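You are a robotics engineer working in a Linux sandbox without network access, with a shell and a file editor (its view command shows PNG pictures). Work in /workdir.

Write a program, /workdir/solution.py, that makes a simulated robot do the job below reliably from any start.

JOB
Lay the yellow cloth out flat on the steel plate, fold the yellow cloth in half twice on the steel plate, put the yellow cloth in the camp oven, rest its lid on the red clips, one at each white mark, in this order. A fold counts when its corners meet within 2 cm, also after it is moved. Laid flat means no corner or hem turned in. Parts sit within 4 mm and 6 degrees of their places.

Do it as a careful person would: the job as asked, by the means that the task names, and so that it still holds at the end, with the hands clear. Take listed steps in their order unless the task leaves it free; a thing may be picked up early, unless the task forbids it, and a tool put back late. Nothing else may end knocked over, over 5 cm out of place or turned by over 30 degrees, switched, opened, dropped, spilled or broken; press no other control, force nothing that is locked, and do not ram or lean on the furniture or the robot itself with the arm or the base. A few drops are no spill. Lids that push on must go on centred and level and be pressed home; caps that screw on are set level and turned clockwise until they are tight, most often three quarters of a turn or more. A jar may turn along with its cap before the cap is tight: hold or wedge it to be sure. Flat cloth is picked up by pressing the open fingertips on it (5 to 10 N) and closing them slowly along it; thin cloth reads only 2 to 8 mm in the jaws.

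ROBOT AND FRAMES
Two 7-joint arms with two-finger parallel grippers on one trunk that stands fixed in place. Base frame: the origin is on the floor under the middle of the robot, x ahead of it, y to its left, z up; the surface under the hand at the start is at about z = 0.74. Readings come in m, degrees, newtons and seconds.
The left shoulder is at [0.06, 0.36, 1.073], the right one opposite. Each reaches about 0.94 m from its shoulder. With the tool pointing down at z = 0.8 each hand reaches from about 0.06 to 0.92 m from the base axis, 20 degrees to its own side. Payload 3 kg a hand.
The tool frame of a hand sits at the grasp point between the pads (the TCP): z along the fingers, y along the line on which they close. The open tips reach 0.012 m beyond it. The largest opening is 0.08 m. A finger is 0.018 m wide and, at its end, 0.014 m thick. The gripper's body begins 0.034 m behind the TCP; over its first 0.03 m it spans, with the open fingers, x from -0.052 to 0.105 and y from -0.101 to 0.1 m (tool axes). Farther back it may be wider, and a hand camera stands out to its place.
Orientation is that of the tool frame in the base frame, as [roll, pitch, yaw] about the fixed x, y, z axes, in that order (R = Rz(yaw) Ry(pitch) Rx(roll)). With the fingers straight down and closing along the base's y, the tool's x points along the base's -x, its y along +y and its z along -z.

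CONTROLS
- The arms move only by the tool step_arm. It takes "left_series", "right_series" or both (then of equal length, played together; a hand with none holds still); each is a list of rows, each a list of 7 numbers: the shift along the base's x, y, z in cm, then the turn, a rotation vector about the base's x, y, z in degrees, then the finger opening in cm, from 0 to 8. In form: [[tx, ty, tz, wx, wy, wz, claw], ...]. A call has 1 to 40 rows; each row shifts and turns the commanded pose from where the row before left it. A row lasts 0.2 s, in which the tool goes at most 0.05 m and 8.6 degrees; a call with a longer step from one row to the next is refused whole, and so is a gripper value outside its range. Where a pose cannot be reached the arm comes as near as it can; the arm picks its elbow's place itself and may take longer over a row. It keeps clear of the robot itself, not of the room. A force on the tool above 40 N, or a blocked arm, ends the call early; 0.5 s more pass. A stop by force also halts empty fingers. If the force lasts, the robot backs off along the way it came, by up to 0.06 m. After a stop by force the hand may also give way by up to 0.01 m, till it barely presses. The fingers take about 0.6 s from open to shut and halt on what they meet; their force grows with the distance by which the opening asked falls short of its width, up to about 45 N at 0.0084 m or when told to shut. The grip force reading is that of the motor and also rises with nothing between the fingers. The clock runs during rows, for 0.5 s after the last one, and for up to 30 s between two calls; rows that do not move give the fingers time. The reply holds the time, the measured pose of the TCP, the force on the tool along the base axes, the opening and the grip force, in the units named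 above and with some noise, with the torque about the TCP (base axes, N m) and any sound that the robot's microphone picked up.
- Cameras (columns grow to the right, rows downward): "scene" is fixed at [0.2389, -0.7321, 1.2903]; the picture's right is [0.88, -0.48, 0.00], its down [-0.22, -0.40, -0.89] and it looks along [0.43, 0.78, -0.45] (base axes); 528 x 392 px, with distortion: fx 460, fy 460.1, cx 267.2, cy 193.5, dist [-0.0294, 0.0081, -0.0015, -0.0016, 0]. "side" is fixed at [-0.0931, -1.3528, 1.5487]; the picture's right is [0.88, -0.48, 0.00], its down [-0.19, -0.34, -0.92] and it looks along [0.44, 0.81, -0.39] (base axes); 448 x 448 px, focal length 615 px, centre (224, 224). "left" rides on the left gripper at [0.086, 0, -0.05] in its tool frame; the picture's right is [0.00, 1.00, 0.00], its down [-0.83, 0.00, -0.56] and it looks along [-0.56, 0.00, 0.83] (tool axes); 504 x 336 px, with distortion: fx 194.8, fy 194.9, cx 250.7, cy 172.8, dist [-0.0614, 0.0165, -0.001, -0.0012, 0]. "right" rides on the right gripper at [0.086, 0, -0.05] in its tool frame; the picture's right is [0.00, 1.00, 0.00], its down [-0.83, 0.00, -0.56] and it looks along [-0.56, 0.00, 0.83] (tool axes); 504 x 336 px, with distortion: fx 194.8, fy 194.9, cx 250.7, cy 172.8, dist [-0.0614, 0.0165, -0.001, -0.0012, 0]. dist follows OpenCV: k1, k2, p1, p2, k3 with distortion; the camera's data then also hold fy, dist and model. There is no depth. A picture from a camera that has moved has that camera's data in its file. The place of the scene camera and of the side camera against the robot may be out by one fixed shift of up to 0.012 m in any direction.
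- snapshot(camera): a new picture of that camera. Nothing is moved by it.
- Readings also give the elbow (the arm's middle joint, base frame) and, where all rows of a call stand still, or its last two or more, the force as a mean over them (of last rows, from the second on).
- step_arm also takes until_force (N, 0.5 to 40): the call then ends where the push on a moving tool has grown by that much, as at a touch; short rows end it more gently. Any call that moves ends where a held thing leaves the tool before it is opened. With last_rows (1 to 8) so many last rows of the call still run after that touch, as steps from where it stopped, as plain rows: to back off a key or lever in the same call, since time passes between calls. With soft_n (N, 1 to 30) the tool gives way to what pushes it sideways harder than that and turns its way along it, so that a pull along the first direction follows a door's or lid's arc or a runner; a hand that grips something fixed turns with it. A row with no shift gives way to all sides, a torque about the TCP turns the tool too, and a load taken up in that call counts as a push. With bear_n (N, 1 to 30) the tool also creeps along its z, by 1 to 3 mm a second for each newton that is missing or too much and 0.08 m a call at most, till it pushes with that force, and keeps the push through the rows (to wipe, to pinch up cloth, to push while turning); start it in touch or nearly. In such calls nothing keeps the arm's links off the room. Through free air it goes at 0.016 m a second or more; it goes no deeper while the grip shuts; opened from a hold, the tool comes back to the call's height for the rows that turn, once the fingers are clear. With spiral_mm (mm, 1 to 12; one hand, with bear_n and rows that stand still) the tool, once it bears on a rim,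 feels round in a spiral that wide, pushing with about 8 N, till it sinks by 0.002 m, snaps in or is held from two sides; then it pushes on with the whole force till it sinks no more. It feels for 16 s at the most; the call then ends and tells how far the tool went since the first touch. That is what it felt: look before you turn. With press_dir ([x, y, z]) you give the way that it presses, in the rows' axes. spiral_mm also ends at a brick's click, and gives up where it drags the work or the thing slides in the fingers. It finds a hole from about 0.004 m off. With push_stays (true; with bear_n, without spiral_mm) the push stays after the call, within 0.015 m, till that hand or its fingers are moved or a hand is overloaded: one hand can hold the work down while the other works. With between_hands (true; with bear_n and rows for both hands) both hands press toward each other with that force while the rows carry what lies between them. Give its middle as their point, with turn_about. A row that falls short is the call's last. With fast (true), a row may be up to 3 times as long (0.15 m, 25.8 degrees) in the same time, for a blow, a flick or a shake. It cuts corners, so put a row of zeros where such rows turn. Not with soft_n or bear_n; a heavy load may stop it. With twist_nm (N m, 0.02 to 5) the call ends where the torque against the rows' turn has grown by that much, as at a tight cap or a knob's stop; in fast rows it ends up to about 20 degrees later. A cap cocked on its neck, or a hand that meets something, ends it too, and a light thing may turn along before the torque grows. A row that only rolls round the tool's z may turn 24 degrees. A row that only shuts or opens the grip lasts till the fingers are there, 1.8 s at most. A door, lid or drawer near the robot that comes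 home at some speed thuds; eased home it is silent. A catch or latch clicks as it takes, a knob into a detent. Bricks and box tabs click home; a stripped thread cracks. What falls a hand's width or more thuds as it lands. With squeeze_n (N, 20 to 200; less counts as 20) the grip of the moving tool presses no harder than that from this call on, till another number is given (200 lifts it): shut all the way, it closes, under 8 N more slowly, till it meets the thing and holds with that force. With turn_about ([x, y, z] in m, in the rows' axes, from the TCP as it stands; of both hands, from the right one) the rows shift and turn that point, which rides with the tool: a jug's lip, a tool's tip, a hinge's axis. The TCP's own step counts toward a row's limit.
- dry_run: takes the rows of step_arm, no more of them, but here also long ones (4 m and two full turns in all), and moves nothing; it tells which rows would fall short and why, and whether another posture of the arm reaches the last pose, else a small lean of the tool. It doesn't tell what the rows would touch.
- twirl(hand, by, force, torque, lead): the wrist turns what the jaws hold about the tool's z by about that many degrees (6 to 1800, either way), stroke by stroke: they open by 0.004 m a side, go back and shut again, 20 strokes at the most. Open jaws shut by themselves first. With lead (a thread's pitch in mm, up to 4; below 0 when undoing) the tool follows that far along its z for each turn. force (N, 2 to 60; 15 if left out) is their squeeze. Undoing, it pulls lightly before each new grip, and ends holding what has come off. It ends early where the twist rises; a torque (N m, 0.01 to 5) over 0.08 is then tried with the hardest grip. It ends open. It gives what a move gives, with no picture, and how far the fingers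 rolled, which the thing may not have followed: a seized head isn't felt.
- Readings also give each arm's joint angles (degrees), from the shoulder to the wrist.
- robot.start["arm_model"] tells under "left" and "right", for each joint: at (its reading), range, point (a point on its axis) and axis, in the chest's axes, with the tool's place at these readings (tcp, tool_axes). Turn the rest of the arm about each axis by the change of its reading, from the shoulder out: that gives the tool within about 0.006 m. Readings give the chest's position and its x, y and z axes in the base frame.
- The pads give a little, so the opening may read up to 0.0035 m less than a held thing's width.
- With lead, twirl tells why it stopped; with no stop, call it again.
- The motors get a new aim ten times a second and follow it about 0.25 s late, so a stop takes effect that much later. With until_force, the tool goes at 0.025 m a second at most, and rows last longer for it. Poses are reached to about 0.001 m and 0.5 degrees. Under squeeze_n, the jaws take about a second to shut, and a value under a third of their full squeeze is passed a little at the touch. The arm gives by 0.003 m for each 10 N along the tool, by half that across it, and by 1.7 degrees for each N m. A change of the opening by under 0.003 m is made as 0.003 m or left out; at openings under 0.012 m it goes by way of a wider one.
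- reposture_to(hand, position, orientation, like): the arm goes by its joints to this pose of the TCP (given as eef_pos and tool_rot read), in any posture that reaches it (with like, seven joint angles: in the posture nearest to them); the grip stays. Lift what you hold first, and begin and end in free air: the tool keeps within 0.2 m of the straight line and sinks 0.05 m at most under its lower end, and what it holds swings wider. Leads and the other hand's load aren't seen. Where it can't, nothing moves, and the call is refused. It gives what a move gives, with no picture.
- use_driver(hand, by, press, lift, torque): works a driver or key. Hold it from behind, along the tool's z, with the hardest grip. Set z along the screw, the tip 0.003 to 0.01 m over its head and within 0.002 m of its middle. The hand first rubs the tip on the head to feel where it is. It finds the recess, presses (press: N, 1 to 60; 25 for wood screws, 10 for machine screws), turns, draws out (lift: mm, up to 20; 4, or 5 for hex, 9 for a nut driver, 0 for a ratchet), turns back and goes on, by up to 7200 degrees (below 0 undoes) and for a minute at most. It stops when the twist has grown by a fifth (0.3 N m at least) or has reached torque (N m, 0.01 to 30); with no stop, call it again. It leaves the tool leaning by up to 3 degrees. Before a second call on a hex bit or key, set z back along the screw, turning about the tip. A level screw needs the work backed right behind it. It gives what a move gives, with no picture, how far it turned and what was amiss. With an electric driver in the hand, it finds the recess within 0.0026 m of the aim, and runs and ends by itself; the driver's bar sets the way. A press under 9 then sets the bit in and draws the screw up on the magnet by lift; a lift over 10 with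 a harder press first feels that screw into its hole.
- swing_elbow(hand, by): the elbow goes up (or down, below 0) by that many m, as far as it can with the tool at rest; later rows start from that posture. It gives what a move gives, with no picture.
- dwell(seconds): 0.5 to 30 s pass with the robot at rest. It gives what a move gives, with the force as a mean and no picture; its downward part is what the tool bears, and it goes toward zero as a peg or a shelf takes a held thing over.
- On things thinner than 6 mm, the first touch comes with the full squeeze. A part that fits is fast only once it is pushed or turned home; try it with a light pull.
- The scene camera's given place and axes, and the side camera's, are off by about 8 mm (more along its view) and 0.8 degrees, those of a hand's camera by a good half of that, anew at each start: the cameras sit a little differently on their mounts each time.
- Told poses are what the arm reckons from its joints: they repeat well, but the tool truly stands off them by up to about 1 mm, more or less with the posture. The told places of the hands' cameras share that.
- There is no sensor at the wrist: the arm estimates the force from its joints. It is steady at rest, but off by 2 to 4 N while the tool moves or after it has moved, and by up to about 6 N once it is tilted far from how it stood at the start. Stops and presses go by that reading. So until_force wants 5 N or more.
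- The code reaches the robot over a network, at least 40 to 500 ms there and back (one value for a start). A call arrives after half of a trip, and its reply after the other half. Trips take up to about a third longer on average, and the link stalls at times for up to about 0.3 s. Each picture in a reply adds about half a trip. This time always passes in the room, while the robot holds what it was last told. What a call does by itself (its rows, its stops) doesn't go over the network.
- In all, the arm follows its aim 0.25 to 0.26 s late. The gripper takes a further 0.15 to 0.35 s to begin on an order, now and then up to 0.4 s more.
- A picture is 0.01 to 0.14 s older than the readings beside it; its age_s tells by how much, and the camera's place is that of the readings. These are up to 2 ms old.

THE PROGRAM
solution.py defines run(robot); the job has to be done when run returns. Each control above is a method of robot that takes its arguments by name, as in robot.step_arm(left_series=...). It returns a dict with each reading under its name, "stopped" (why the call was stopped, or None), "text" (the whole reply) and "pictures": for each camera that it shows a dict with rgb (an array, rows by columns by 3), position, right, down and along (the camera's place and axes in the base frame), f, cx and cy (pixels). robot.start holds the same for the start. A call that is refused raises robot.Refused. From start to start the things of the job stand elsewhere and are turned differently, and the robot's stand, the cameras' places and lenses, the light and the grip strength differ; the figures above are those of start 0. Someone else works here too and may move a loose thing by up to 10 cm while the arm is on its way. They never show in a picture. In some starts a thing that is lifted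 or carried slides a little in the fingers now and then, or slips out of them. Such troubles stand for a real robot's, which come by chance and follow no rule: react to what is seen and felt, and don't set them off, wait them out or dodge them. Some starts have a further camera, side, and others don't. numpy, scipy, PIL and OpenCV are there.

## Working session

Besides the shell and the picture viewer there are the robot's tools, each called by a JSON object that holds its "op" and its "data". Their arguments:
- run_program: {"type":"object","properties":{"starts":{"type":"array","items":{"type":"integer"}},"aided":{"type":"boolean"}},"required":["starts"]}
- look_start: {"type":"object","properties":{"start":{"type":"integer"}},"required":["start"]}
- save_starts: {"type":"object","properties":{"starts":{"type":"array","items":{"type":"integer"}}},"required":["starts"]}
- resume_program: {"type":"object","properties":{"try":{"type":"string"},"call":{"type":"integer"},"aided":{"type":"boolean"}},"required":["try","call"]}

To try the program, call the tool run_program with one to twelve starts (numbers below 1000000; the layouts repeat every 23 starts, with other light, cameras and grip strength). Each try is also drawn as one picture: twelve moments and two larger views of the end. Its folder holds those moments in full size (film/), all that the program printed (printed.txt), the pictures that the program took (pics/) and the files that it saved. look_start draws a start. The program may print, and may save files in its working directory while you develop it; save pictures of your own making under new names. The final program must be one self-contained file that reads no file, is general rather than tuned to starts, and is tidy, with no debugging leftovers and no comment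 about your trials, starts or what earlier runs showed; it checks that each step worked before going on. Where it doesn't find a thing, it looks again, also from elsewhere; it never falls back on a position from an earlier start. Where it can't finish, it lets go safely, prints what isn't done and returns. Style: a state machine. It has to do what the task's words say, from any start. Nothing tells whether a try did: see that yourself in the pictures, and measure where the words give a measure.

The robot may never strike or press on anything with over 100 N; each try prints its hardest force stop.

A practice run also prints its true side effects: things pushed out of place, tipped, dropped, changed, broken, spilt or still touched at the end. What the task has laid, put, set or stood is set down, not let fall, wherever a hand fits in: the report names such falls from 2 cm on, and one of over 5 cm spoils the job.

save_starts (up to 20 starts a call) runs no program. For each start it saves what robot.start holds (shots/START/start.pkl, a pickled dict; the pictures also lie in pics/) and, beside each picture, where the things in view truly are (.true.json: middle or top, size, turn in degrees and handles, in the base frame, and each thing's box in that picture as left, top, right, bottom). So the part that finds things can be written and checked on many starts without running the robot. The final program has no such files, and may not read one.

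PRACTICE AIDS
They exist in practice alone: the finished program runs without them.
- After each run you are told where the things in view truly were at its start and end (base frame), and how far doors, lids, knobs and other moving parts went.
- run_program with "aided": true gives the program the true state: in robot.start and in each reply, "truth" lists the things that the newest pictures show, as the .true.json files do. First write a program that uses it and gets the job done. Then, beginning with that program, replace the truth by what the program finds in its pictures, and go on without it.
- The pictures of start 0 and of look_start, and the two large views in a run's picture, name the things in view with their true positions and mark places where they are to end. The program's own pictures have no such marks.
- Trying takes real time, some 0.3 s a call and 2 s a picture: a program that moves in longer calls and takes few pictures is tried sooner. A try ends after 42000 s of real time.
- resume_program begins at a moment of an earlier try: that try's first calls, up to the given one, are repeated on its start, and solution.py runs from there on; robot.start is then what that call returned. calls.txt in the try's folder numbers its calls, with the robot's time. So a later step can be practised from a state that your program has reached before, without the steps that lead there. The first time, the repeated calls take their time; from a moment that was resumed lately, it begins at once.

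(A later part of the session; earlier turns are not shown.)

```bash
cd /workdir/dev; cat src/50_oven.py src/75_fitter.py src/80_job.py
```

```text
# ---------------------------------------------------------------- the oven, its clips and its lid

RIM = 0.128                     # radius of the middle of the oven's wall
WALL = 0.004
MARK = 0.034                    # how far a white mark runs down the wall
RIM_TOP = 0.092                 # heights above the table
LUG_TOP = 0.07
RAIL_TOP = 0.025
OVEN_FLOOR = 0.026
LID_SEAT = 0.089                # of the lid's underside, when it rests on the clips
CLIP = np.array([0.020, 0.013])
CLIP_BACK = 0.005               # how far a clip stands above what it sits on
LID = 0.136                     # the lid's radius, and heights above its underside
LID_TOP = 0.010
LID_EDGE = 0.025
HANDLE = 0.046


@dataclass
class Oven:
    centre: np.ndarray
    yaw: float                  # heading of the white mark at right angles to the lugs; the lid's handle belongs along it

    @property
    def marks(self):
        return self.yaw + 72.0 * np.arange(5)


@dataclass
class Clip:
    place: np.ndarray
    yaw: float                  # of its length
    size: np.ndarray


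@dataclass
class Lid:
    centre: np.ndarray
    yaw: float                  # of its handle
    z: float                    # of its underside


def vote_circle(view, around, reach, radius, z):
    """The likeliest centre of a circle that is darker within than without."""
    step = 0.002
    plan = Plan(view, around, reach + radius + 0.01, z, step)
    slope = np.nan_to_num(np.dstack(np.gradient(cv2.GaussianBlur(plan.colours[..., LIGHT], (5, 5), 0.9))[::-1]))
    slope /= np.maximum(np.linalg.norm(slope, axis=2, keepdims=True), 0.06)
    ticks = np.arange(-int(radius / step) - 3, int(radius / step) + 4) * step
    spokes = np.dstack(np.meshgrid(ticks, ticks))
    radii = np.maximum(np.linalg.norm(spokes, axis=2, keepdims=True), step)
    band = np.exp(-((radii - radius) / 0.002) ** 2)
    kernel = np.float32(spokes / radii * band / band.sum())
    score = sum(cv2.filter2D(slope[..., k], -1, kernel[..., k], borderType=cv2.BORDER_CONSTANT) for k in (0, 1))
    score[np.linalg.norm(plan.xy - around, axis=2) > reach] = -1
    return plan.xy[np.unravel_index(np.argmax(score), score.shape)]


def find_rim(view, around, reach, radius, z):
    """Centre and radius of a round edge, where a dark inner wall meets its light top; None if there is none."""
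    centre = vote_circle(view, around, reach, radius, z)
    angles, offsets = np.arange(0, 360, 1.5), np.arange(-0.005, 0.0051, 0.00025)
    light = view.sample(at(ring(centre, radius + offsets, angles[:, None]), z))[..., LIGHT]
    rise = ndimage.gaussian_filter1d(np.exp(light), 3, axis=1, order=1)
    good = np.isfinite(rise).all(1) & (np.nan_to_num(rise).max(1) > 0.005)
    rise = rise[good]
    peak = np.maximum(rise - 0.6 * rise.max(1, keepdims=True), 0) * (np.abs(offsets - offsets[np.argmax(rise, 1), None]) < 0.002)
    points = ring(centre, radius + peak @ offsets / peak.sum(1), angles[good])
    if len(points) < 50:
        return None

    def gaps(x):
        return np.linalg.norm(points - x[:2], axis=1) - x[2]

    x = least_squares(gaps, np.r_[centre, radius], loss='cauchy', f_scale=0.0007).x
    LOGRIM(len(points), np.mean(np.abs(gaps(x)) < 0.0015), x[2] - radius)
    return (x[:2], x[2]) if np.mean(np.abs(gaps(x)) < 0.0015) > 0.55 and abs(x[2] - radius) < 0.005 else None


def find_marks(view, centre, top):
    """Headings of the five white marks, from their lower ends inside the wall."""
    angles = np.arange(0, 360, 0.25)
    depths = np.linspace(MARK - 0.012, MARK - 0.003, 6)
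    light = np.mean([view.sample(at(ring(centre, RIM - WALL / 2, angles), top - depth))[:, LIGHT] for depth in depths], 0)
    light[unit(angles).T @ (view.place[:2] - centre) > RIM - 0.025] = np.nan
    flanks = np.maximum(np.roll(light, 18), np.roll(light, -18))
    stripe = ndimage.uniform_filter1d(np.nan_to_num(np.clip(light - flanks, 0, 1)), 15, mode='wrap').reshape(5, -1)
    best = np.argmax(stripe.sum(0))
    if (stripe[:, best] > 0.15).sum() < 2:
        raise Trouble('the white marks are not in sight')
    return Oven(centre, angles[best]).marks


def find_oven(view, around, z, yaw=None):
    """The oven from above. A lug tells which mark is which, unless a rough yaw is given."""
    rim = find_rim(view, around, 0.16, RIM - WALL / 2, z + RIM_TOP)
    if rim is None:
        raise Trouble('the oven is not in sight')
    centre = rim[0]
    marks = find_marks(view, centre, z + RIM_TOP)
    if yaw is not None:
        return Oven(centre, min(marks, key=lambda mark: abs(wrap(mark - yaw))))

    def lug(angle):
        if unit(angle) @ (view.place[:2] - centre) < 0.03:
            return 0.0
        spots = ring(centre, RIM + 0.015, angle + np.array([[-8, -4, 0, 4, 8], [15, 16, 17, 18, 19], [-15, -16, -17, -18, -19]]))
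        on, *beside = view.sample(at(spots, z + LUG_TOP)).mean(1) * (4, 0, 1)
        return np.nan_to_num(min(length(on - other) for other in beside))

    lugs = [max(lug(mark - 90), lug(mark + 90)) for mark in marks]
    LOGRIM('lug', *sorted(lugs)[-2:])
    if max(lugs) < 0.15:
        raise Trouble('no lug of the oven is in sight')
    return Oven(centre, marks[np.argmax(lugs)])


def spot_mark(view, around, mark, top):
    """The middle of the rim at a mark, from a camera just inside the wall, which sees the mark as a small patch."""
    step, middle = 0.0002, top - MARK / 2
    ticks = np.arange(-75, 76) * step
    grid = around + ticks[:, None, None] * unit(mark) + ticks[:, None] * unit(mark + 90)
    light = np.nan_to_num(view.sample(at(grid, middle))[..., LIGHT])
    deep = abs((around - view.place[:2]) @ unit(mark)) * MARK / (view.place[2] - middle)
    patch, flank = (ndimage.uniform_filter(light, (2 * int(deep / step / 2) + 1, wide)) for wide in (39, 13))
    patch = ndimage.gaussian_filter(patch - (np.roll(flank, 30, 1) + np.roll(flank, -30, 1)) / 2, 2)[40:-40, 40:-40]
    best = np.unravel_index(np.argmax(patch), patch.shape)
    LOGRIM('patch', patch[best])
    if patch[best] < 0.15:
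        raise Trouble('the white mark is not where it was')
    return grid[40:-40, 40:-40][best] + (WALL / 2 + 0.0002) * unit(mark)


def find_clips(view, around, reach, z):
    """The red things whose tops are at the height z, the nearest to around first."""
    plan = Plan(view, around, reach, z, 0.00025 if reach < 0.05 else 0.001)
    labels, count = ndimage.label((plan.colours[..., GREEN] < -0.36) & (plan.colours[..., WARM] > 0.5))
    clips = []
    for k in range(count):
        points = plan.xy[labels == k + 1]
        if 0.4 < len(points) * plan.step ** 2 / CLIP.prod() < 4:
            middle, along = fit_line(points)
            size = np.sqrt(12) * np.std((points - middle) @ np.array([along, [-along[1], along[0]]]).T, axis=0)
            clips.append(Clip(middle, heading(along), size))
    return sorted(clips, key=lambda clip: length(clip.place - around))


def find_lid(view, around, z):
    """The lid from above, its underside taken to be at the height z."""
    rim = find_rim(view, around, 0.17, LID - WALL, z + LID_EDGE)
    if rim is None:
        raise Trouble('the lid is not in sight')
    ticks = np.arange(-0.02, 0.0201, 0.0005)

    def bar(yaw):
        grid = rim[0] + 0.5 * ticks[:, None, None] * unit(yaw + 90) + ticks[:, None] * unit(yaw)
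        return np.nansum(np.diff(view.sample(at(grid, z + HANDLE))[..., LIGHT].mean(1)) ** 2)

    yaws = np.arange(-90.0, 90)
    bars = ndimage.gaussian_filter1d([bar(yaw) for yaw in yaws], 1.5, mode='wrap')
    if bars.max() <= 5 * np.median(bars):
        raise Trouble('the handle of the lid is not in sight')
    return Lid(rim[0], yaws[np.argmax(bars)], z)


# ---------------------------------------------------------------- handling the oven, the clips and the lid

CAMERA = np.array([0.086, 0.0, -0.05])      # a hand camera's place in its tool frame
CLOSE_UP = 0.125                # the camera's height over a clip or its place
OVERVIEW = 0.24                 # and over the oven or the lid
PLUMB_REACH = 0.78              # from a shoulder, with the fingers straight down


def leaning(toward):
    """Fingers swung toward a heading, which adds reach and points the camera straight down."""
    return tool(toward + 180, -30)


class Fitter:
    """What the hands do to the oven, the clips and the lid.

    A part and its place are looked at from like poses, so that the camera's errors cancel.
    """

    def __init__(self, arms, plate):
        self.arms, self.z = arms, plate.z

    def look_down(self, hand, xy, z, toward=0.0, opening=None):
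        """The view from a camera at this place, or as near to it as the arm reaches."""
        arm, axes = xy - SHOULDER[hand], leaning(toward)
        place = at(SHOULDER[hand] + arm * min(1.0, (0.89 if z < self.z + 0.24 else 0.84) / length(arm)), z) - axes @ CAMERA
        shift = place - self.arms.tcp(hand)
        if length(shift[:2]) > 0.15 or abs(shift[2]) > 0.07 or np.trace(axes.T @ self.arms.axes(hand)) < 2.9:
            self.arms.travel({hand: Pose(at(place, max(place[2], self.z + 0.17)), axes, opening)})
        self.arms.arrive({hand: Pose(place, axes, opening)})
        return self.arms.look(hand)

    def see_oven(self, around, yaw=None):
        """The oven, and the view in which it was found."""
        for _ in range(3):
            view = self.look_down('right', around - [0.055, 0], self.z + RIM_TOP + OVERVIEW, opening=8)
            centre = vote_circle(view, around, 0.16, RIM - WALL / 2, self.z + RIM_TOP)
            if length(centre - around) < 0.025:
                break
            around = centre
        return find_oven(view, around, self.z, yaw), view

    def draw_oven(self, oven, shift, turn):
        """Pinch the oven's wall and draw it along; taken beside the line of pull, it turns by itself."""
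        arms, side = self.arms, heading(shift) - np.degrees(np.arcsin(np.clip(0.06 * np.radians(turn) / length(shift), -0.7, 0.7)))

        def way(share, height, opening=None):
            angle = side + share * turn
            return {'right': Pose(at(ring(oven.centre + share * shift, RIM, angle), self.z + RIM_TOP + height), tool(angle - 90), opening)}

        arms.travel(way(0, 0.07, 3))
        arms.arrive(way(0, 0.025))
        if arms.move(way(0, 0.001), step=0.004, until_force=10):
            raise Trouble('the fingers met the rim of the oven')
        arms.work(('right',), [0, 0])
        if not 0.002 < arms.width('right') < 0.01:
            raise Trouble('the wall of the oven is not in the fingers')
        arms.move(way(1, 0.001), step=0.004, turn=2)
        arms.work(('right',), [3, 3])
        arms.rise(('right',), self.z + RIM_TOP + 0.06)

    def clip_grip(self, xy, toward, z):
        """The pose whose fingertips stand on a rail or rim of height z, at the two ends of a clip at xy."""
        axes = leaning(toward)
        return Pose(at(xy - 0.0025 * unit(toward), z) - TIP * axes[:, 2], axes)

    def see_clip(self, clip, top, toward):
        """A clip from straight above, followed if it is no longer where it was."""
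        for _ in range(4):
            view = self.look_down('right', clip.place, top + CLOSE_UP, toward, 3.2)
            seen = find_clips(view, clip.place, 0.13, top)
            if not seen:
                break
            clip = seen[0]
            if length(clip.place - view.place[:2]) < 0.008:
                return find_clips(view, clip.place, 0.018, top)[0]
        raise Trouble('the clip is not in sight')

    def take_clip(self, clip, seat, toward):
        """Lift a clip by its ends off a rail or rim; returns how far ahead of and above the intended grip it is held."""
        arms = self.arms
        clip = self.see_clip(clip, seat + CLIP_BACK, toward)
        LOGCLIP(self, clip)
        if np.abs(clip.size - CLIP).max() > 0.003:
            raise Trouble('a clip does not stand upright')
        toward += wrap(clip.yaw + 90 - toward, 180)
        arms.move({'right': self.clip_grip(clip.place, toward, seat + 0.03)})
        arms.arrive({'right': self.clip_grip(clip.place, toward, seat + 0.009)}, within=0.0006, step=0.02)
        if arms.move({'right': Pose(arms.tcp('right') - 0.0078 * UP)}, step=0.003, until_force=12):
            raise Trouble('the fingers met the clip too soon')
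        arms.work(('right',), [0, 0, 0])
        self.check_clip()
        grip = arms.tcp('right') - self.clip_grip(clip.place, toward, seat).place
        arms.move({'right': Pose(arms.tcp('right') + 0.03 * UP)}, step=0.006)
        self.check_clip()
        return grip[:2] @ unit(toward), grip[2]

    def check_clip(self):
        if abs(self.arms.width('right') - CLIP[0] + 0.001) > 0.003:
            raise Slipped('the clip is not in the fingers')

    def facing(self, oven, mark):
        """The heading, inward or outward, that the right hand leans to at a mark."""
        reach = heading(ring(oven.centre, RIM, mark) - SHOULDER['right']) - 25
        return reach + wrap(mark - reach, 180)

    def set_clip(self, oven, mark, grip):
        """Lower the held clip onto the rim at a mark, feeling for the slot; returns how far from the mark it sits."""
        arms, seat, toward = self.arms, self.z + RIM_TOP, self.facing(oven, mark)
        view = self.look_down('right', ring(oven.centre, RIM - 0.014, mark), seat + CLIP_BACK + CLOSE_UP, toward)
        self.check_clip()
        place = spot_mark(view, ring(oven.centre, RIM - WALL / 2, mark), mark, seat)
        LOGMARK(self, place, mark)
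        for offset in (0, 0.8, -0.8, 1.6, -1.6, 2.4, -2.4, 3.2, -3.2):
            aim = self.clip_grip(place + (grip[0] + offset / 1000) * unit(toward), toward, seat + grip[1])
            arms.arrive({'right': Pose(aim.place + 0.022 * UP, aim.axes)}, within=0.0005, step=0.02)
            arms.move({'right': Pose(arms.tcp('right') - 0.022 * UP)}, step=0.003, until_force=8)
            if arms.tcp('right')[2] < aim.place[2] + 0.008:
                break
            arms.move({'right': Pose(arms.tcp('right') + 0.008 * UP)})
        else:
            raise Trouble('the clip does not go over the rim')
        OUT.append('%.0f' % (offset * 10))
        arms.work(('right',), [3.2, 3.2])
        arms.move({'right': Pose(arms.tcp('right') + 0.03 * UP)}, step=0.012)
        return length(self.see_clip(Clip(place, mark + 90, CLIP), seat + CLIP_BACK, toward).place - place)

    def see_lid(self, hand, around, z):
        for _ in range(3):
            view = self.look_down(hand, around, z + LID_EDGE + OVERVIEW, opening=8)
            centre = vote_circle(view, around, 0.17, LID - WALL, z + LID_EDGE)
            if length(centre - around) < 0.025:
                break
            around = centre
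        return find_lid(view, around, z)

    def draw_lid(self, lid, goal):
        """Hook the left fingertips behind the lid's raised edge and draw it along the table."""
        arms, way = self.arms, unit(heading(goal - lid.centre))
        axes = leaning(heading(lid.centre - SHOULDER['left']))

        def tips(xy, height):
            return {'left': Pose(at(xy, self.z + height) - TIP * axes[:, 2], axes, 0)}

        hook = lid.centre + (LID - 0.035) * way
        arms.travel(tips(hook, 0.1))
        arms.arrive(tips(hook, 0.04))
        if arms.move(tips(hook, LID_TOP + 0.0075), step=0.004, until_force=10):
            raise Trouble('the fingers met the lid too soon')
        arms.move(tips(goal + (LID - 0.015) * way, LID_TOP + 0.0075), step=0.008)
        arms.move(tips(goal + (LID - 0.025) * way, 0.03), tips(goal + (LID - 0.025) * way, 0.1), step=0.02)

    def carry_lid(self, hand, lid, goal):
        """Lift the lid by its handle and set it down as the Lid goal says."""
        arms = self.arms
        held = -90 * SIDE[hand] + wrap(lid.yaw + 90 * SIDE[hand], 180)
        yaw = held + wrap(goal.yaw - held, 180)
        high = max(lid.z, goal.z) + (0.025 if max(lid.z, goal.z) > self.z else 0.015)

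        def way(xy, z, yaw, opening=None):
            return {hand: Pose(at(xy, z + HANDLE - 0.004), tool(yaw), opening)}

        arms.travel(way(lid.centre, lid.z + 0.07, held, 5))
        arms.arrive(way(lid.centre, lid.z + 0.035, held), within=0.001)
        TAG[0] = 'hover'; arms.look(hand)
        if arms.move(way(lid.centre, lid.z, held), step=0.005, until_force=10):
            raise Trouble('the fingers met the lid too soon')
        arms.work((hand,), [0, 0, 0])
        self.check_lid(hand)
        empty = arms.force(hand)[2]
        arms.move(way(lid.centre, high, held), step=0.008)
        arms.move(way(goal.centre, high, yaw), step=0.015, turn=4)
        arms.arrive(way(goal.centre, goal.z + 0.013, yaw), within=0.001, step=0.006)
        self.check_lid(hand)
        TAG[0] = 'held'; arms.look(hand)
        arms.move({hand: Pose(arms.tcp(hand) - 0.02 * UP)}, step=0.002, until_force=8)
        OUT.append('dz%.0f' % (1000 * (arms.tcp(hand)[2] - goal.z - HANDLE + 0.004)))
        arms.work((hand,), [2, 3, 4, 5])
        arms.move({hand: Pose(arms.tcp(hand) + 0.06 * UP)}, step=0.02)

    def check_lid(self, hand):
        if not 0.008 < self.arms.width(hand) < 0.016:
            raise Slipped('the handle of the lid is not in the fingers')


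# ---------------------------------------------------------------- the job

SURVEY = {'left': [(0.66, 0.40, 1.00, 0, -10), (0.70, 0.12, 0.96, 0, -20), (0.72, 0.10, 0.92, -90, 0), (0.74, 0.24, 0.97, -179, -20)],
          'right': [(0.66, -0.22, 1.00, 0, -10), (0.68, 0.03, 0.96, 0, -10), (0.70, 0.05, 0.92, 90, 0), (0.66, -0.02, 0.97, 179, -25)]}
FLIP = -1


class Job:
    def __init__(self, robot):
        self.arms = Arms(robot)

    def survey(self):
        arms = self.arms
        views = {hand: [] for hand in HANDS}
        park = {hand: Pose((0.55, 0.05 + 0.3 * SIDE[hand], 1.0), None, 8) for hand in HANDS}
        arms.move(park)
        for hand in HANDS[::-1]:
            for x, y, z, yaw, lean in SURVEY[hand]:
                arms.move({hand: Pose((x, y, z), tool(yaw, lean))}, {hand: Pose()})
                views[hand].append(arms.look(hand))
            arms.move({hand: Pose(park[hand].place, tool(0))})
        arms.mounts, self.plate = calibrate(views, find_plate(views['left'] + views['right']))
        self.laundry = Laundry(arms, self.plate)
        sights = []
        for view in views['left'] + views['right']:
            try:
                sights.append(Cloth(view, (0.85, 0.1), 0.62, self.plate))
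            except Trouble:
                continue
        return max(sights, key=lambda c: (c.whole, c.area)).centre
```

```bash
cd /workdir/dev; cat tail0.py; echo -------; cat exp22.py; echo ------; cat exp18.py; cat queue.txt; ls ../runs | tail -30
```

```text
# ---- dev
import pickle, os, traceback
LOG=open('log.txt','w')
def log(*a): print(*a,file=LOG,flush=True)
def f3(v): return '('+' '.join('%.0f'%(x*1000) for x in v)+')'
def tcloth(truth):
    c=[t for t in truth or [] if t['name']=='yellow cloth']
    return (''.join(f3(p) for p in c[0]['own_corners'])+' %s %s'%(c[0]['lies_open'],c[0]['top_z'])) if c else ''
N=[0]; TAG=['']
def _look(self,hand):
    o=self.robot.snapshot(camera=hand); N[0]+=1
    pickle.dump(dict(pictures=o['pictures'],state={k:v for k,v in self.state.items() if k!='pictures'},truth=o.get('truth',[]),mount=self.mounts[hand],tag=TAG[0],plate=vars(PL[0]) if PL else None),open('v%03d.pkl'%N[0],'wb'))
    self.truth=o.get('truth',[])
    log('look',N[0],TAG[0],hand,self.state['t'],tcloth(o.get('truth')))
    v=View(o['pictures'][hand],self.tcp(hand),self.axes(hand),self.width(hand),self.mounts[hand],self.table[hand]); self.table[hand]=v.table; return v
Arms.look=_look
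PL=[]
_li=Laundry.__init__
def _linit(self,arms,plate,*a): _li(self,arms,plate,*a); PL[:]=[plate]; log('plate',plate)
Laundry.__init__=_linit
_play=Arms.play
def _p(self,series,**o):
    try: return _play(self,series,**o)
    finally:
        s=self.state; log(' ',s['t'],*[h[0]+f3(s[h+'_eef_pos'])+' q%.0f/%.0f/%.0f y%.0f w%.1f F'%(*np.array(s[h+'_joint angles'])[[2,4,5]],attitude(h,self.axes(h))[2],1000*s[h+'_grip_width'])+f3(np.array(s[h+'_force'])/1000) for h in series],o or '',s['stopped'] or '',*[l for l in s['text'].split('\n') if 'reach' in l or 'sound' in l.lower()])
Arms.play=_p
def variant(robot):
    import re
    m=re.search(r'start(\d+)',os.getcwd()); log(os.getcwd())
    return int(m.group(1)) if m else int(abs(robot.start['right_eef_pos'][0])*1e4+abs(robot.start['left_eef_pos'][1])*1e4)
def restore(robot,path):
    job=Job(robot); import glob
    for f in sorted(glob.glob('/workdir/runs/%s/v*.pkl'%path)):
        o=pickle.load(open(f,'rb'))
        if o['plate']: job.plate=Plate(**o['plate']); job.arms.mounts[list(o['pictures'])[0]]=o['mount']
    if 'left_eef_pos' not in robot.start: job.arms.state=robot.dwell(seconds=0.5)
    job.laundry=Laundry(job.arms,job.plate); return job
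def scene(robot,name):
    cv2.imwrite(name+'.png',robot.snapshot(camera='scene')['pictures']['scene']['rgb'][:,:,::-1])
def handpic(robot,h,name):
    cv2.imwrite(name+'.png',robot.snapshot(camera=h)['pictures'][h]['rgb'][:,:,::-1])
def pop():
    ls=open('/workdir/dev/queue.txt').read().split('\n'); open('/workdir/dev/queue.txt','w').write('\n'.join(ls[1:])); log('VAR',ls[0]); return eval(ls[0])
def true(job,name): return [t for t in job.arms.truth if t['name']==name][0]
def errs(job,n):
    try: T=np.array(true(job,'yellow cloth')['own_corners'])
    except IndexError: return '?'
    D=np.sort(np.linalg.norm(T[:,None]-T[None],axis=2),1)
    return '[%s]'%' '.join('%.0f'%(1000*d) for d in (np.unique(D[:,1]) if n==1 else [D.max()]))

OUT=[]
def LOGRIM(*a): log('rim',*[x if isinstance(x,str) else round(float(x),4) for x in a])
def LOGCLIP(F,c):
    t=min([t for t in F.arms.truth if t['name']=='rim clip'] or [None],key=lambda t:t and length(t['centre'][:2]-c.place))
    if t: log('clip',np.round(1000*(c.place-t['centre'][:2]),1),'%.1f'%wrap(c.yaw-t['yaw'],180),np.round(1000*c.size,1))
def LOGMARK(F,p,m):
    for o in [t for t in F.arms.truth if t['name']=='camp oven']:
        c=np.array(o['centre'][:2]); m=o['yaw']+72*round((m-o['yaw'])/72); d=p-ring(c,RIM,m); log('mark %.0f r%.1f t%.1f'%(wrap(m),1000*d@unit(m),1000*d@unit(m+90)))
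def clipstate(job):
    o=true(job,'camp oven'); out=[]
    for t in job.arms.truth:
        if t['name']=='rim clip' and t['centre'][2]>0.775:
            d=np.array(t['centre'][:2])-o['centre'][:2]; a=wrap(heading(d)-o['yaw'],72)
            out.append([1000*(length(d)-RIM),1000*RIM*np.radians(a),1000*t['centre'][2]-827,wrap(t['yaw']-90-heading(d),180)])
    return '%d clips r%.0f t%.0f z%.0f a%.0f'%(len(out),*np.abs(out).max(0))
-------
def run(robot):
    k=variant(robot); job=Job(robot); arms=job.arms; out=OUT
    job.survey(); pl=job.plate; F=Fitter(arms,pl); z=pl.z
    try:
        TAG[0]='oven'; ov,_=F.see_oven(np.array([0.8,-0.23])); t0=true(job,'camp oven')
        arm=ov.centre-SHOULDER['right']; turn=np.clip(wrap(heading(arm)+34-ov.yaw,72),-20,0)
        d=np.clip(max(length(arm)-0.755,0.1*np.radians(-turn)),0,0.04)
        if d>0.008:
            F.draw_oven(ov,-d*arm/length(arm),turn)
            ov,_=F.see_oven(ov.centre-d*arm/length(arm),ov.yaw+turn)
        TAG[0]='board'; view=F.look_down('right',np.array([0.61,-0.23]),0.74+0.2,opening=8); cl=find_clips(view,np.array([0.61,-0.23]),0.2,pl.z+0.03)
        cl.sort(key=lambda c:c.place[1]); mid,along=fit_line(np.array([c.place for c in cl]))
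        for c,m in zip(cl,sorted(ov.marks,key=lambda m:-unit(m)[0])):
            TAG[0]='clip'; g=F.take_clip(c,pl.z+RAIL_TOP,wrap(heading(along)+90,180))
            TAG[0]='mark'; e=F.set_clip(ov,m,g); out[-1]+='/%.1f'%(1000*e)
        TAG[0]='clipped'; ov,_=F.see_oven(ov.centre,ov.yaw); out.append(clipstate(job))
        TAG[0]='centred'; ov=find_oven(F.look_down('right',ov.centre,z+RIM_TOP+OVERVIEW),ov.centre,z,ov.yaw)
        arms.move({'right':job.laundry.aside('right')}); G=np.array([0.675,0.1])
        TAG[0]='lid0'; lid=F.see_lid('left',np.array([0.9,0.43]),z)
        goal=next(p for p in np.linspace(lid.centre,G,50) if length(p-SHOULDER['left'])<0.775)
        F.draw_lid(lid,goal)
        TAG[0]='lid1'; lid=F.see_lid('left',goal,z)
        F.carry_lid('left',lid,Lid(G,90,z))
        arms.rise(('left',),0.95); arms.move({'left':job.laundry.aside('left')})
        TAG[0]='lid2'; lid=F.see_lid('right',G,z)
        F.carry_lid('right',lid,Lid(ov.centre,ov.yaw,z+LID_SEAT))
        TAG[0]='lid3'; lid=F.see_lid('right',ov.centre,z+LID_SEAT); t=true(job,'camp oven lid'); o=true(job,'camp oven')
        out+=[f3(lid.centre-ov.centre),f3(np.subtract(t['centre'],o['centre'])),t['yaw']-o['yaw'],t['tilt']]
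    except Exception: log(traceback.format_exc()); out.append('ERR')
    print(*out)
------
def one(L,hems,d,lane):
    h=max(hems,key=lambda h:h.span+0.2*(h.leg_at_start+h.leg_at_end>0)+max(h.leg_at_start,h.leg_at_end)*0.5)
    p=h.start+d*h.along if h.leg_at_start else h.end-d*h.along if h.leg_at_end else (h.start+h.end)/2
    L.hang_by_one(p+GRIP_DEPTH*h.inward,h.inward,lane)
def best(L,c):
    def score(g):
        yaw=abs(wrap(g.yaw-L.plate.yaw+20))
        return g.worth+0.06*L.can_take(g)-0.0002*yaw-0.002*max(0,yaw-125)
    return max(c.hem_grips(),key=score,default=None)
def flatten(job,out,rounds=9):
    L=job.laundry; pl=job.plate; last=''; home=pl.point(-0.012,0.03)
    for n in range(rounds):
        try:
            TAG[0]='flat%d'%n; c=L.see(); g=best(L,c); b=c.box(); out.append('%.2f/%.0f'%(c.area/CLOTH**2,1000*g.worth if g else 0)); log(g,b)
            flat=b.fits(CLOTH,CLOTH,0.0125); turn=wrap(pl.yaw-b.yaw,90)
            if flat and length(b.centre-home)<0.02 and abs(turn)<5: return b
            if n==rounds-1: break
            if n==0 and VAR['unroll'] and g is not None and g.worth<0.16:
                tail=c.outline[np.argmin(c.outline[:,0])]; grip=tail+0.11*unit(heading(c.centre-tail))
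                L.slide(grip,pl.point(pl.local(grip)[0]-0.01,-0.02),0,0); out.append('unroll'); continue
            if flat or (last=='lay' and c.area>0.85*CLOTH**2):
                goal=home if flat else pl.point(max(-0.012,pl.local(b.centre)[0]+0.045),0.03)
                lead=0.025*(goal-b.centre)/length(goal-b.centre)
                L.slide(b.centre+lead,goal+spin(UP,turn)[:2,:2]@lead,turn); last='smooth'; out.append(last); continue
            if g is not None and not L.can_take(g):
                yaw=wrap(g.yaw-pl.yaw); turn=(np.clip(yaw,-45,-5) if g.spacing<NARROW else -45 if yaw<-60 else np.clip(yaw,0,8))-yaw
                goal=pl.point(-0.125,0.0 if g.spacing>NARROW and yaw>-8 else 0.06)+spin(UP,turn)[:2,:2]@(c.centre-g.middle)
                u,v=pl.local(goal)
                L.slide(c.centre,pl.point(u,np.clip(v,0,0.06)),turn); out.append('s%.0f'%turn); continue
            if g is None:
                one(L,c.hems(1),0.04,0.065); last='one'; out.append('one'); continue
            sp=L.take_hem(g); 
            if sp>0.155 or (last=='draw' and sp>0.125): L.lay_out(sp,g.overhang(sp)); last='lay'
            else: L.draw_over_edge(sp,g.overhang(sp)); last='draw'
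            out.append(last+'%.0f'%(sp*1000))
        except Trouble:
            log(traceback.format_exc()); out.append('TR')
            try: job.arms.work(HANDS,[2,4,5,5])
            except Trouble: pass
def true(job,name): return [t for t in job.arms.truth if t['name']==name][0]
def errs(job,n):
    try: T=np.array(true(job,'yellow cloth')['own_corners'])
    except IndexError: return '?'
    D=np.sort(np.linalg.norm(T[:,None]-T[None],axis=2),1)
    return '[%s]'%' '.join('%.0f'%(1000*d) for d in (np.unique(D[:,1]) if n==1 else [D.max()]))
def folds(job,b,out):
    L=job.laundry; pl=job.plate; arms=job.arms
    L.fold(b,b.yaw,0.2,pl.point(-0.09,0.03),pl.yaw+8)
    TAG[0]='fold1'; b=L.see().box(); log(b); out.append('F1'+errs(job,1))
    L.fold(b,b.yaw-90,CLOSEST,pl.point(-0.1,0.055),pl.yaw-3)
    TAG[0]='fold2'; b=L.see().box(); log(b); out.append('F2'+errs(job,2))
    return b
def carry(job,b,oven,out):
    L=job.laundry; pl=job.plate; arms=job.arms
    n=unit(b.yaw); edge=b.centre+n*b.size[0]/2
    L.approach('right',Pose(edge-0.014*n,tool(b.yaw,22),4)); L.pinch(('right',)); out.append('w%.1f'%(arms.width('right')*1000))
    az=heading(oven-[0.06,-0.36])
    def way(a,z,pitch): return {'right':Pose(at(oven+a*unit(az),z),tool(az,pitch))}
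    arms.move({'right':Pose(at(arms.tcp('right')-[0.04,0,0],0.9))},step=0.02)
    arms.move({'right':Pose(at(pl.point(-0.08,-0.05),0.99),tool(0,10))},way(0,0.99,20),way(0.07,0.93,30),step=0.03)
    arms.work(('right',),[0]*3); scene(arms.robot,'hang')
    arms.move(way(0.07,0.895,30),way(0.03,0.86,25),way(-0.035,0.82,10),way(-0.07,0.806,0),step=0.015)
    arms.work(('right',),[1,2,3,4,4])
    arms.rise(('right',),0.95)
    arms.move({'right':Pose(at(oven-[0.11,0],0.99),tool(179,-30),8)},{'right':Pose()})
    TAG[0]='oven'; arms.look('right'); out.append('OV'+errs(job,2))
def run(robot):
    k=variant(robot); job=Job(robot); arms=job.arms
    VAR.update(roll=200,unroll=k%2)
    oven=np.array([t for t in robot.start['truth'] if t['name']=='camp oven'][0]['centre'][:2])
    where=job.survey(); L=job.laundry; pl=job.plate
    TAG[0]='heap'; c=L.see(where); out=[]
    try:
        one(L,c.hems(1),0.04,0.13 if VAR['unroll'] else 0.065)
        b=flatten(job,out)
        if b: carry(job,folds(job,b,out),oven,out)
    except Exception: log(traceback.format_exc()); out.append('ERR')
    print(*out)
043_start3
044_start3
045_start3
046_start3
047_start3
048_start3
049_start3
050_start3
051_start3
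052_start1
052_start19
052_start22
052_start8
053_start1
054_start100
054_start101
054_start102
054_start103
054_start104
054_start105
054_start106
054_start107
055_start101
055_start104
055_start105
055_start108
055_start109
055_start110
055_start111
055_start112
```

```bash
cd /workdir/dev; cat moved.py; python3 moved.py 055_start108 055_start109 055_start112; grep -n "" ../runs/055_start108/log.txt | awk -F: '{print}' | sed -n '/look 17/,/look 19/p' | cut -c1-200
```

```text
import pickle,glob,sys
for s in sys.argv[1:]:
  print('==',s); last=None
  for f in sorted(glob.glob('/workdir/runs/%s/v*.pkl'%s)):
    o=pickle.load(open(f,'rb')); cur={t['name']:(t['centre'][:2],t['yaw']) for t in o['truth'] if t['name'] in('camp oven','camp oven lid','clip board')}
    last=last or {}
    ch={k:v for k,v in cur.items() if k in last and abs(v[0][0]-last[k][0][0])+abs(v[0][1]-last[k][0][1])>0.002}
    if ch: print(f[-8:-4],o['tag'],o['state']['t'],{k:(last[k],v) for k,v in ch.items()})
    last.update(cur)
== 055_start108
v011 oven 73.9 {'camp oven': (([0.821, -0.274], -89.0), ([0.795, -0.273], -101.0))}
v019 mark 135.5 {'camp oven': (([0.795, -0.273], -101.0), ([0.843, -0.271], -107.0))}
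== 055_start109
v011 oven 70.0 {'camp oven': (([0.828, -0.233], -83.0), ([0.797, -0.244], -102.0))}
v018 mark 135.6 {'camp oven': (([0.797, -0.244], -102.0), ([0.825, -0.241], -106.0))}
== 055_start112
v011 oven 69.6 {'camp oven': (([0.816, -0.201], -81.0), ([0.787, -0.21], -99.0))}
v014 mark 96.3 {'camp oven': (([0.787, -0.21], -99.0), ([0.796, -0.199], -102.0)), 'clip board': (([0.606, -0.236], -89.0), ([0.606, -0.232], -89.0))}
77:look 17 mark right 111.9 (672 545 741)(682 451 746)(697 455 763)(602 611 741) 0.29 0.793
78:  114.0 r(759 -317 980) q13/-45/31 y151 w31.5 F(-0 -2 0)  
79:  117.3 r(577 -276 912) q-7/-74/-2 y182 w31.5 F(0 -3 -1)  
80:  119.0 r(576 -277 811) q8/-131/3 y182 w31.5 F(-1 -2 -2)  
81:look 18 clip right 119.0 (672 545 741)(682 451 746)(697 455 763)(602 611 741) 0.29 0.793
82:clip [0.  1.7] 0.5 [19.4 12.5]
83:  120.4 r(618 -276 807) q2/-124/-0 y183 w31.5 F(-0 -3 -1)  
84:  121.8 r(617 -277 786) q7/-129/3 y182 w31.5 F(-2 -2 -2)  
85:  123.1 r(617 -276 778) q8/-130/3 y182 w31.5 F(-1 -1 -2) {'until_force': 12} 
86:  124.9 r(617 -276 778) q8/-130/3 y182 w17.5 F(-1 -1 -2)  
87:  126.9 r(618 -276 808) q2/-124/-0 y182 w17.5 F(-1 -0 -2)  
88:  128.6 r(617 -277 870) q-23/-85/-9 y182 w17.5 F(-1 -2 -2)  
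89:  129.5 r(617 -277 870) q-23/-86/-9 y182 w17.5 F(-2 -2 -3)  
90:  134.3 r(842 -228 912) q50/-37/32 y223 w17.9 F(1 -3 -0)  
91:  135.5 r(841 -228 878) q48/-38/29 y223 w17.9 F(-1 -1 0)  
92:look 19 mark right 135.5 (672 545 741)(682 451 746)(697 455 763)(602 611 741) 0.29 0.793
```

```bash
cd /workdir/dev; cat ik.py; cat lib.py; for s in 109 112; do echo == $s; grep -v '^rim' ../runs/055_start$s/log.txt | grep -B7 -A1 'look 1[48] mark' | cut -c1-110; done
```

```text
exec(open('/workdir/dev/lib.py').read())
S0=pickle.load(open('/workdir/shots/0/start.pkl','rb'))
AM=S0['arm_model']
for m in AM.values():
    if isinstance(m,dict) and 'at' in m: m['joints']=[{k:m[k][i] for k in ('at','range','point','axis')} for i in range(7)]
def fk(h,q):
    m=AM[h]; R=np.eye(3); t=np.zeros(3); J=[]
    for j,a in zip(m['joints'],q):
        ax=R@np.array(j['axis']); p=R@np.array(j['point'])+t; J.append((ax,p))
        Q=Rotation.from_rotvec(ax*np.radians(a-j['at'])).as_matrix(); R=Q@R; t=Q@(t-p)+p
    return R@np.array(m['tcp'])+t+[0,0,1.0731], R@np.array(m['tool_axes']).T, J
def ik(h,p,A,seeds=None,margin=3):
    rg=np.array([j['range'] for j in AM[h]['joints']],float); lo,hi=rg[:,0]+margin,rg[:,1]-margin
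    lo[3]=max(lo[3],28)
    def res(q):
        x,R,_=fk(h,q); return np.r_[(x-p)*1000,Rotation.from_matrix(R@A.T).as_rotvec(degrees=True)*3]
    def jac(q):
        x,R,J=fk(h,q); return np.array([np.r_[np.cross(ax,x-[0,0,1.0731]-pp)*1000*np.pi/180,ax*3] for ax,pp in J]).T
    best=None
    inward=-SIDE[h]*heading(p[:2]-SHOULDER[h]); roll=inward+SIDE[h]*attitude(h,A)[2]
    for s in seeds or [[inward-o,45,o,70,0,50,np.clip(roll,-200,110)] for o in (0,40,-40)]:
        r=least_squares(res,np.clip(s,lo+.1,hi-.1),jac,bounds=(lo,hi),max_nfev=60)
        if best is None or r.cost<best.cost: best=r
        if r.cost<0.01: break
    return np.sqrt(2*best.cost),best.x
def truth(s,name):
    d=json.load(open('/workdir/shots/%d/pics/000_scene.true.json'%s)); d=d if isinstance(d,list) else d['things']
    return [t for t in d if t['name']==name]
import glob, pickle, json, sys
exec(''.join(open(f).read() for f in sorted(glob.glob('/workdir/dev/src/*.py'))))
def LOGRIM(*a): pass
def oldview(path, mount=np.zeros(6)):
    o=pickle.load(open(path,'rb')); h,c=list(o['pictures'].items())[0]; s=o['state']
    v=View(c,np.array(s[h+'_eef_pos']),Rotation.from_euler('xyz',s[h+'_tool_rot'],degrees=True).as_matrix(),s[h+'_grip_width'],mount,np.array([0.1,0,4.5]))
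    v.rgb=c['rgb']; v.truth=o.get('truth',[]); v.hand=h; v.tcp=np.array(s[h+'_eef_pos']); v.R=Rotation.from_euler('xyz',s[h+'_tool_rot'],degrees=True).as_matrix(); return v
def rgbplan(v,plan):
    px=v.project(at(plan.xy,plan.z)).astype('f4'); return cv2.remap(v.rgb[:,:,::-1],px,None,cv2.INTER_CUBIC)
def tile(ims,cols,path='/tmp/c.png'):
    h=max(i.shape[0] for i in ims); w=max(i.shape[1] for i in ims); out=[]
    for i in ims:
        o=np.zeros((h,w,3),np.uint8); o[:i.shape[0],:i.shape[1]]=i; out.append(o)
    while len(out)%cols: out.append(out[0]*0)
    cv2.imwrite(path,np.vstack([np.hstack(out[i:i+cols]) for i in range(0,len(out),cols)]))

def draw_cloth(v,c,label=''):
    im=rgbplan(v,c.plan).copy(); P=lambda p:tuple(np.round((np.asarray(p)[:2]-c.plan.origin)/c.plan.step).astype(int).tolist())
    for p in c.outline[::2]: im[P(p)[1],P(p)[0]]=(255,255,0)
    H=c.hems(1 if 'heap' in label else 2)
    for h in H:
        cv2.line(im,P(h.start),P(h.end),(0,0,255) if h.shade>0 else (255,0,255),2)
        if h.leg_at_start: cv2.circle(im,P(h.start),5,(0,255,0),2)
    for t in getattr(v,'truth',[]):
        if t['name']=='yellow cloth':
            for p in t['own_corners']: cv2.circle(im,P(p),3,(255,0,0),-1)
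    im=np.ascontiguousarray(im.transpose(1,0,2)[::-1,::-1])
    cv2.putText(im,'%s %.2f %s'%(label,c.area/CLOTH**2,'' if c.whole else 'cut'),(4,14),0,0.5,(0,255,255))
    cv2.putText(im,' '.join('%.0f'%(h.span*1000) for h in H),(4,32),0,0.5,(0,255,255))
    return im

def newview(path):
    o=pickle.load(open(path,'rb')); v=oldview(path,o['mount']); v.tag=o['tag']; v.plate=Plate(**o['plate']) if o['plate'] else None; return v
_dc=draw_cloth
def draw_cloth(v,c,label=''):
    im=_dc(v,c,label); n=im.shape[0]-1
    g=max(c.hem_grips(),key=lambda g:g.worth-0.0004*abs(wrap(g.yaw)),default=None)
    if g and 'heap' not in label:
        for p,o in zip(g.points,g.corners):
            q=(p-c.plan.origin)/c.plan.step; cv2.drawMarker(im,(int(n-q[1]),int(n-q[0])),(0,160,0) if o else (0,0,0),cv2.MARKER_TILTED_CROSS,12,3)
    return im
== 109
  124.7 r(612 -280 778) q-24/-29/-25 y186 w31.6 F(0 2 -1) {'until_force': 12} 
  126.4 r(613 -280 778) q-24/-29/-25 y186 w17.5 F(-0 2 -0)  
  128.3 r(612 -280 808) q-24/-31/-21 y186 w17.5 F(1 0 -2)  
  129.3 r(612 -280 870) q-19/-38/-12 y186 w17.5 F(-0 3 -2)  
  130.2 r(612 -281 871) q-19/-38/-12 y186 w17.5 F(0 2 -2)  
  134.5 r(846 -202 912) q47/-35/31 y222 w17.8 F(-1 1 -2)  
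  135.6 r(846 -202 877) q45/-36/28 y222 w17.8 F(1 1 -2)  
look 18 mark right 135.6 (672 545 741)(682 451 746)(697 455 763)(602 611 741) 0.29 0.793
Traceback (most recent call last):
== 112
  85.8 r(601 -348 776) q16/-142/4 y182 w18.4 F(-1 -1 -0)  
  87.7 r(601 -347 806) q12/-138/0 y182 w18.4 F(2 -0 -2)  
  88.7 r(601 -347 870) q-8/-125/-9 y182 w18.4 F(1 -1 -2)  
  89.6 r(601 -347 870) q-7/-125/-9 y182 w18.4 F(1 0 -2)  
REFUSED [-1.2, 21.6, -7.3, 123.4, -125.4, -9.1, -61.8]
  95.3 r(845 -240 910) q59/-87/59 y153 w18.5 F(0 -1 -1)  
  96.3 r(846 -241 874) q56/-89/56 y153 w18.5 F(1 -1 -2)  
look 14 mark right 96.3 (672 545 741)(682 451 746)(697 455 763)(602 611 741) 0.29 0.793
mark -30 r1.5 t-0.7
```

```bash
cd /workdir/runs; for r in 0{42,43,44,45,46,47,48}_start3; do echo == $r; grep -E '^(look|VAR)' $r/log.txt | cut -c1-170; done; sed -n '/def take_ridge/,/^def PIC/p' 047_start3/solution.py; sed -n '/^def run/,$p' 047_start3/solution.py
```

```text
== 042_start3
VAR 5
== 043_start3
VAR 3.5,0.025,0.06
look 1 fold2 left 400.0 (656 87 742)(635 81 741)(633 59 741)(643 60 742) 0.26 0.767
== 044_start3
VAR 3.5,0.02,0.115
look 1 fold2 left 407.8 (652 57 741)(636 66 741)(631 60 742)(643 57 747) 0.27 0.764
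== 045_start3
VAR 3,0.024,0.105
== 046_start3
VAR 5,1.2,0.05,1,0.11
look 1 fold2 left 392.1 (643 57 741)(632 63 741)(628 58 742)(642 57 747) 0.27 0.761
== 047_start3
VAR 4.6,0.8,0.045,0.5,0.105
look 1 fold2 left 385.4 (645 58 741)(636 63 741)(632 56 742)(643 56 746) 0.27 0.761
== 048_start3
VAR 5,0.8,0.06,0.5,0.11,0.005,0.008
look 1 fold2 left 394.2 (654 43 741)(635 52 741)(636 44 742)(643 44 746) 0.27 0.762
    def take_ridge(self, middle, spacing, across, layers):
        """Pinch two points of the line that halves the cloth; returns how far below that line the fingertips hold it.

        A pinch takes only the top layer, except at a crease. So where there are two layers, the right hand
        just starts a buckle; the left one lifts the crease, and the right one takes the rising ridge by its faces.
        """
        arms = self.arms
        self.outward = spacing < NARROW
        self.approach_pair(middle, spacing, across, VAR['op'] if layers > 1 else 3.5)
        if layers == 1:
            self.pinch(HANDS)
            return 0.017
        self.press(HANDS, 7)
        low = arms.tcp('right') + 0.004 * UP
        arms.work(HANDS, np.arange(VAR['op'] - 0.4, VAR['op'] - VAR['seed'] - 0.01, -0.4), bear_n=7)
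        arms.work(HANDS, [arms.opening['left']] * 2, bear_n=7)
        arms.move({'right': Pose(low)})
        self.pinch(('left',))
        PIC(self)
        sag = spacing - np.sqrt(spacing ** 2 - VAR['lift'] ** 2)
        arms.move({'left': Pose(arms.tcp('left') + VAR['lift'] * UP - VAR['sag'] * sag * at(unit(across + 90), 0)), 'right': Pose(opening=5.5)}, step=0.008)
        arms.arrive({'right': Pose(low)})
        PIC(self)
        arms.work(('right',), [5, 4, 3, 2, 1, 0, 0])
        PIC(self)
        VAR['w'] = [round(1000 * arms.width(h), 1) for h in HANDS]
        return VAR['op'] / 200

    def fold(self, middle, across, spacing, layers, goal, yaw):
        """Lift the cloth by the line that halves it, so that its halves hang side by side.

        Then draw them onto the plate over the table's edge, toward the heading yaw, till they lie round goal.
        """
        def way(ahead, height, pitch=0):
            return self.pair(at(goal + ahead * unit(yaw), self.plate.z + height), spacing, yaw, pitch)

        arms = self.arms
        loop = self.take_ridge(middle, spacing, across, layers)
        arms.move(self.pair(at(middle, self.plate.z + 0.11), spacing, across),
                  self.pair(at(middle, self.plate.z + 0.145), spacing, max(across, -65)), step=0.02)
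        edge = (self.plate.brink - self.plate.local(goal)[0]) / np.cos(np.radians(yaw - self.plate.yaw))
        arms.move(way(0, 0.17), way(edge - 0.055, 0.165), way(edge - 0.055, 0.06), step=0.025)
        self.check_hold(HANDS)
        crease = CLOTH / 4 - loop
        arms.move(way(edge + 0.03, 0.05), way(crease - 0.022, 0.04, 5), way(crease, 0.026, 5), step=0.02)
        arms.work(HANDS, [1, 2, 3, 3])
        arms.move(way(CLOTH / 4 + 0.027, 0.028, 15), step=0.012)


def PIC(*a): pass
def run(robot):
    job=restore(robot,'032_start3'); arms=job.arms; L=job.laundry; pl=job.plate
    arms.opening={'left':8,'right':3}
    c=np.array([0.675,0.115]); yaw=7.6; a=unit(yaw)
    VAR['op'],VAR['seed'],VAR['lift'],VAR['sag'],sp=pop()
    L.fold(c+(0.0685-0.009-sp/2)*a,yaw-90,sp,2,pl.point(-0.1,0.055),pl.yaw-3)
    TAG[0]='fold2'; L.see(); print(VAR,errs(job,2))
```

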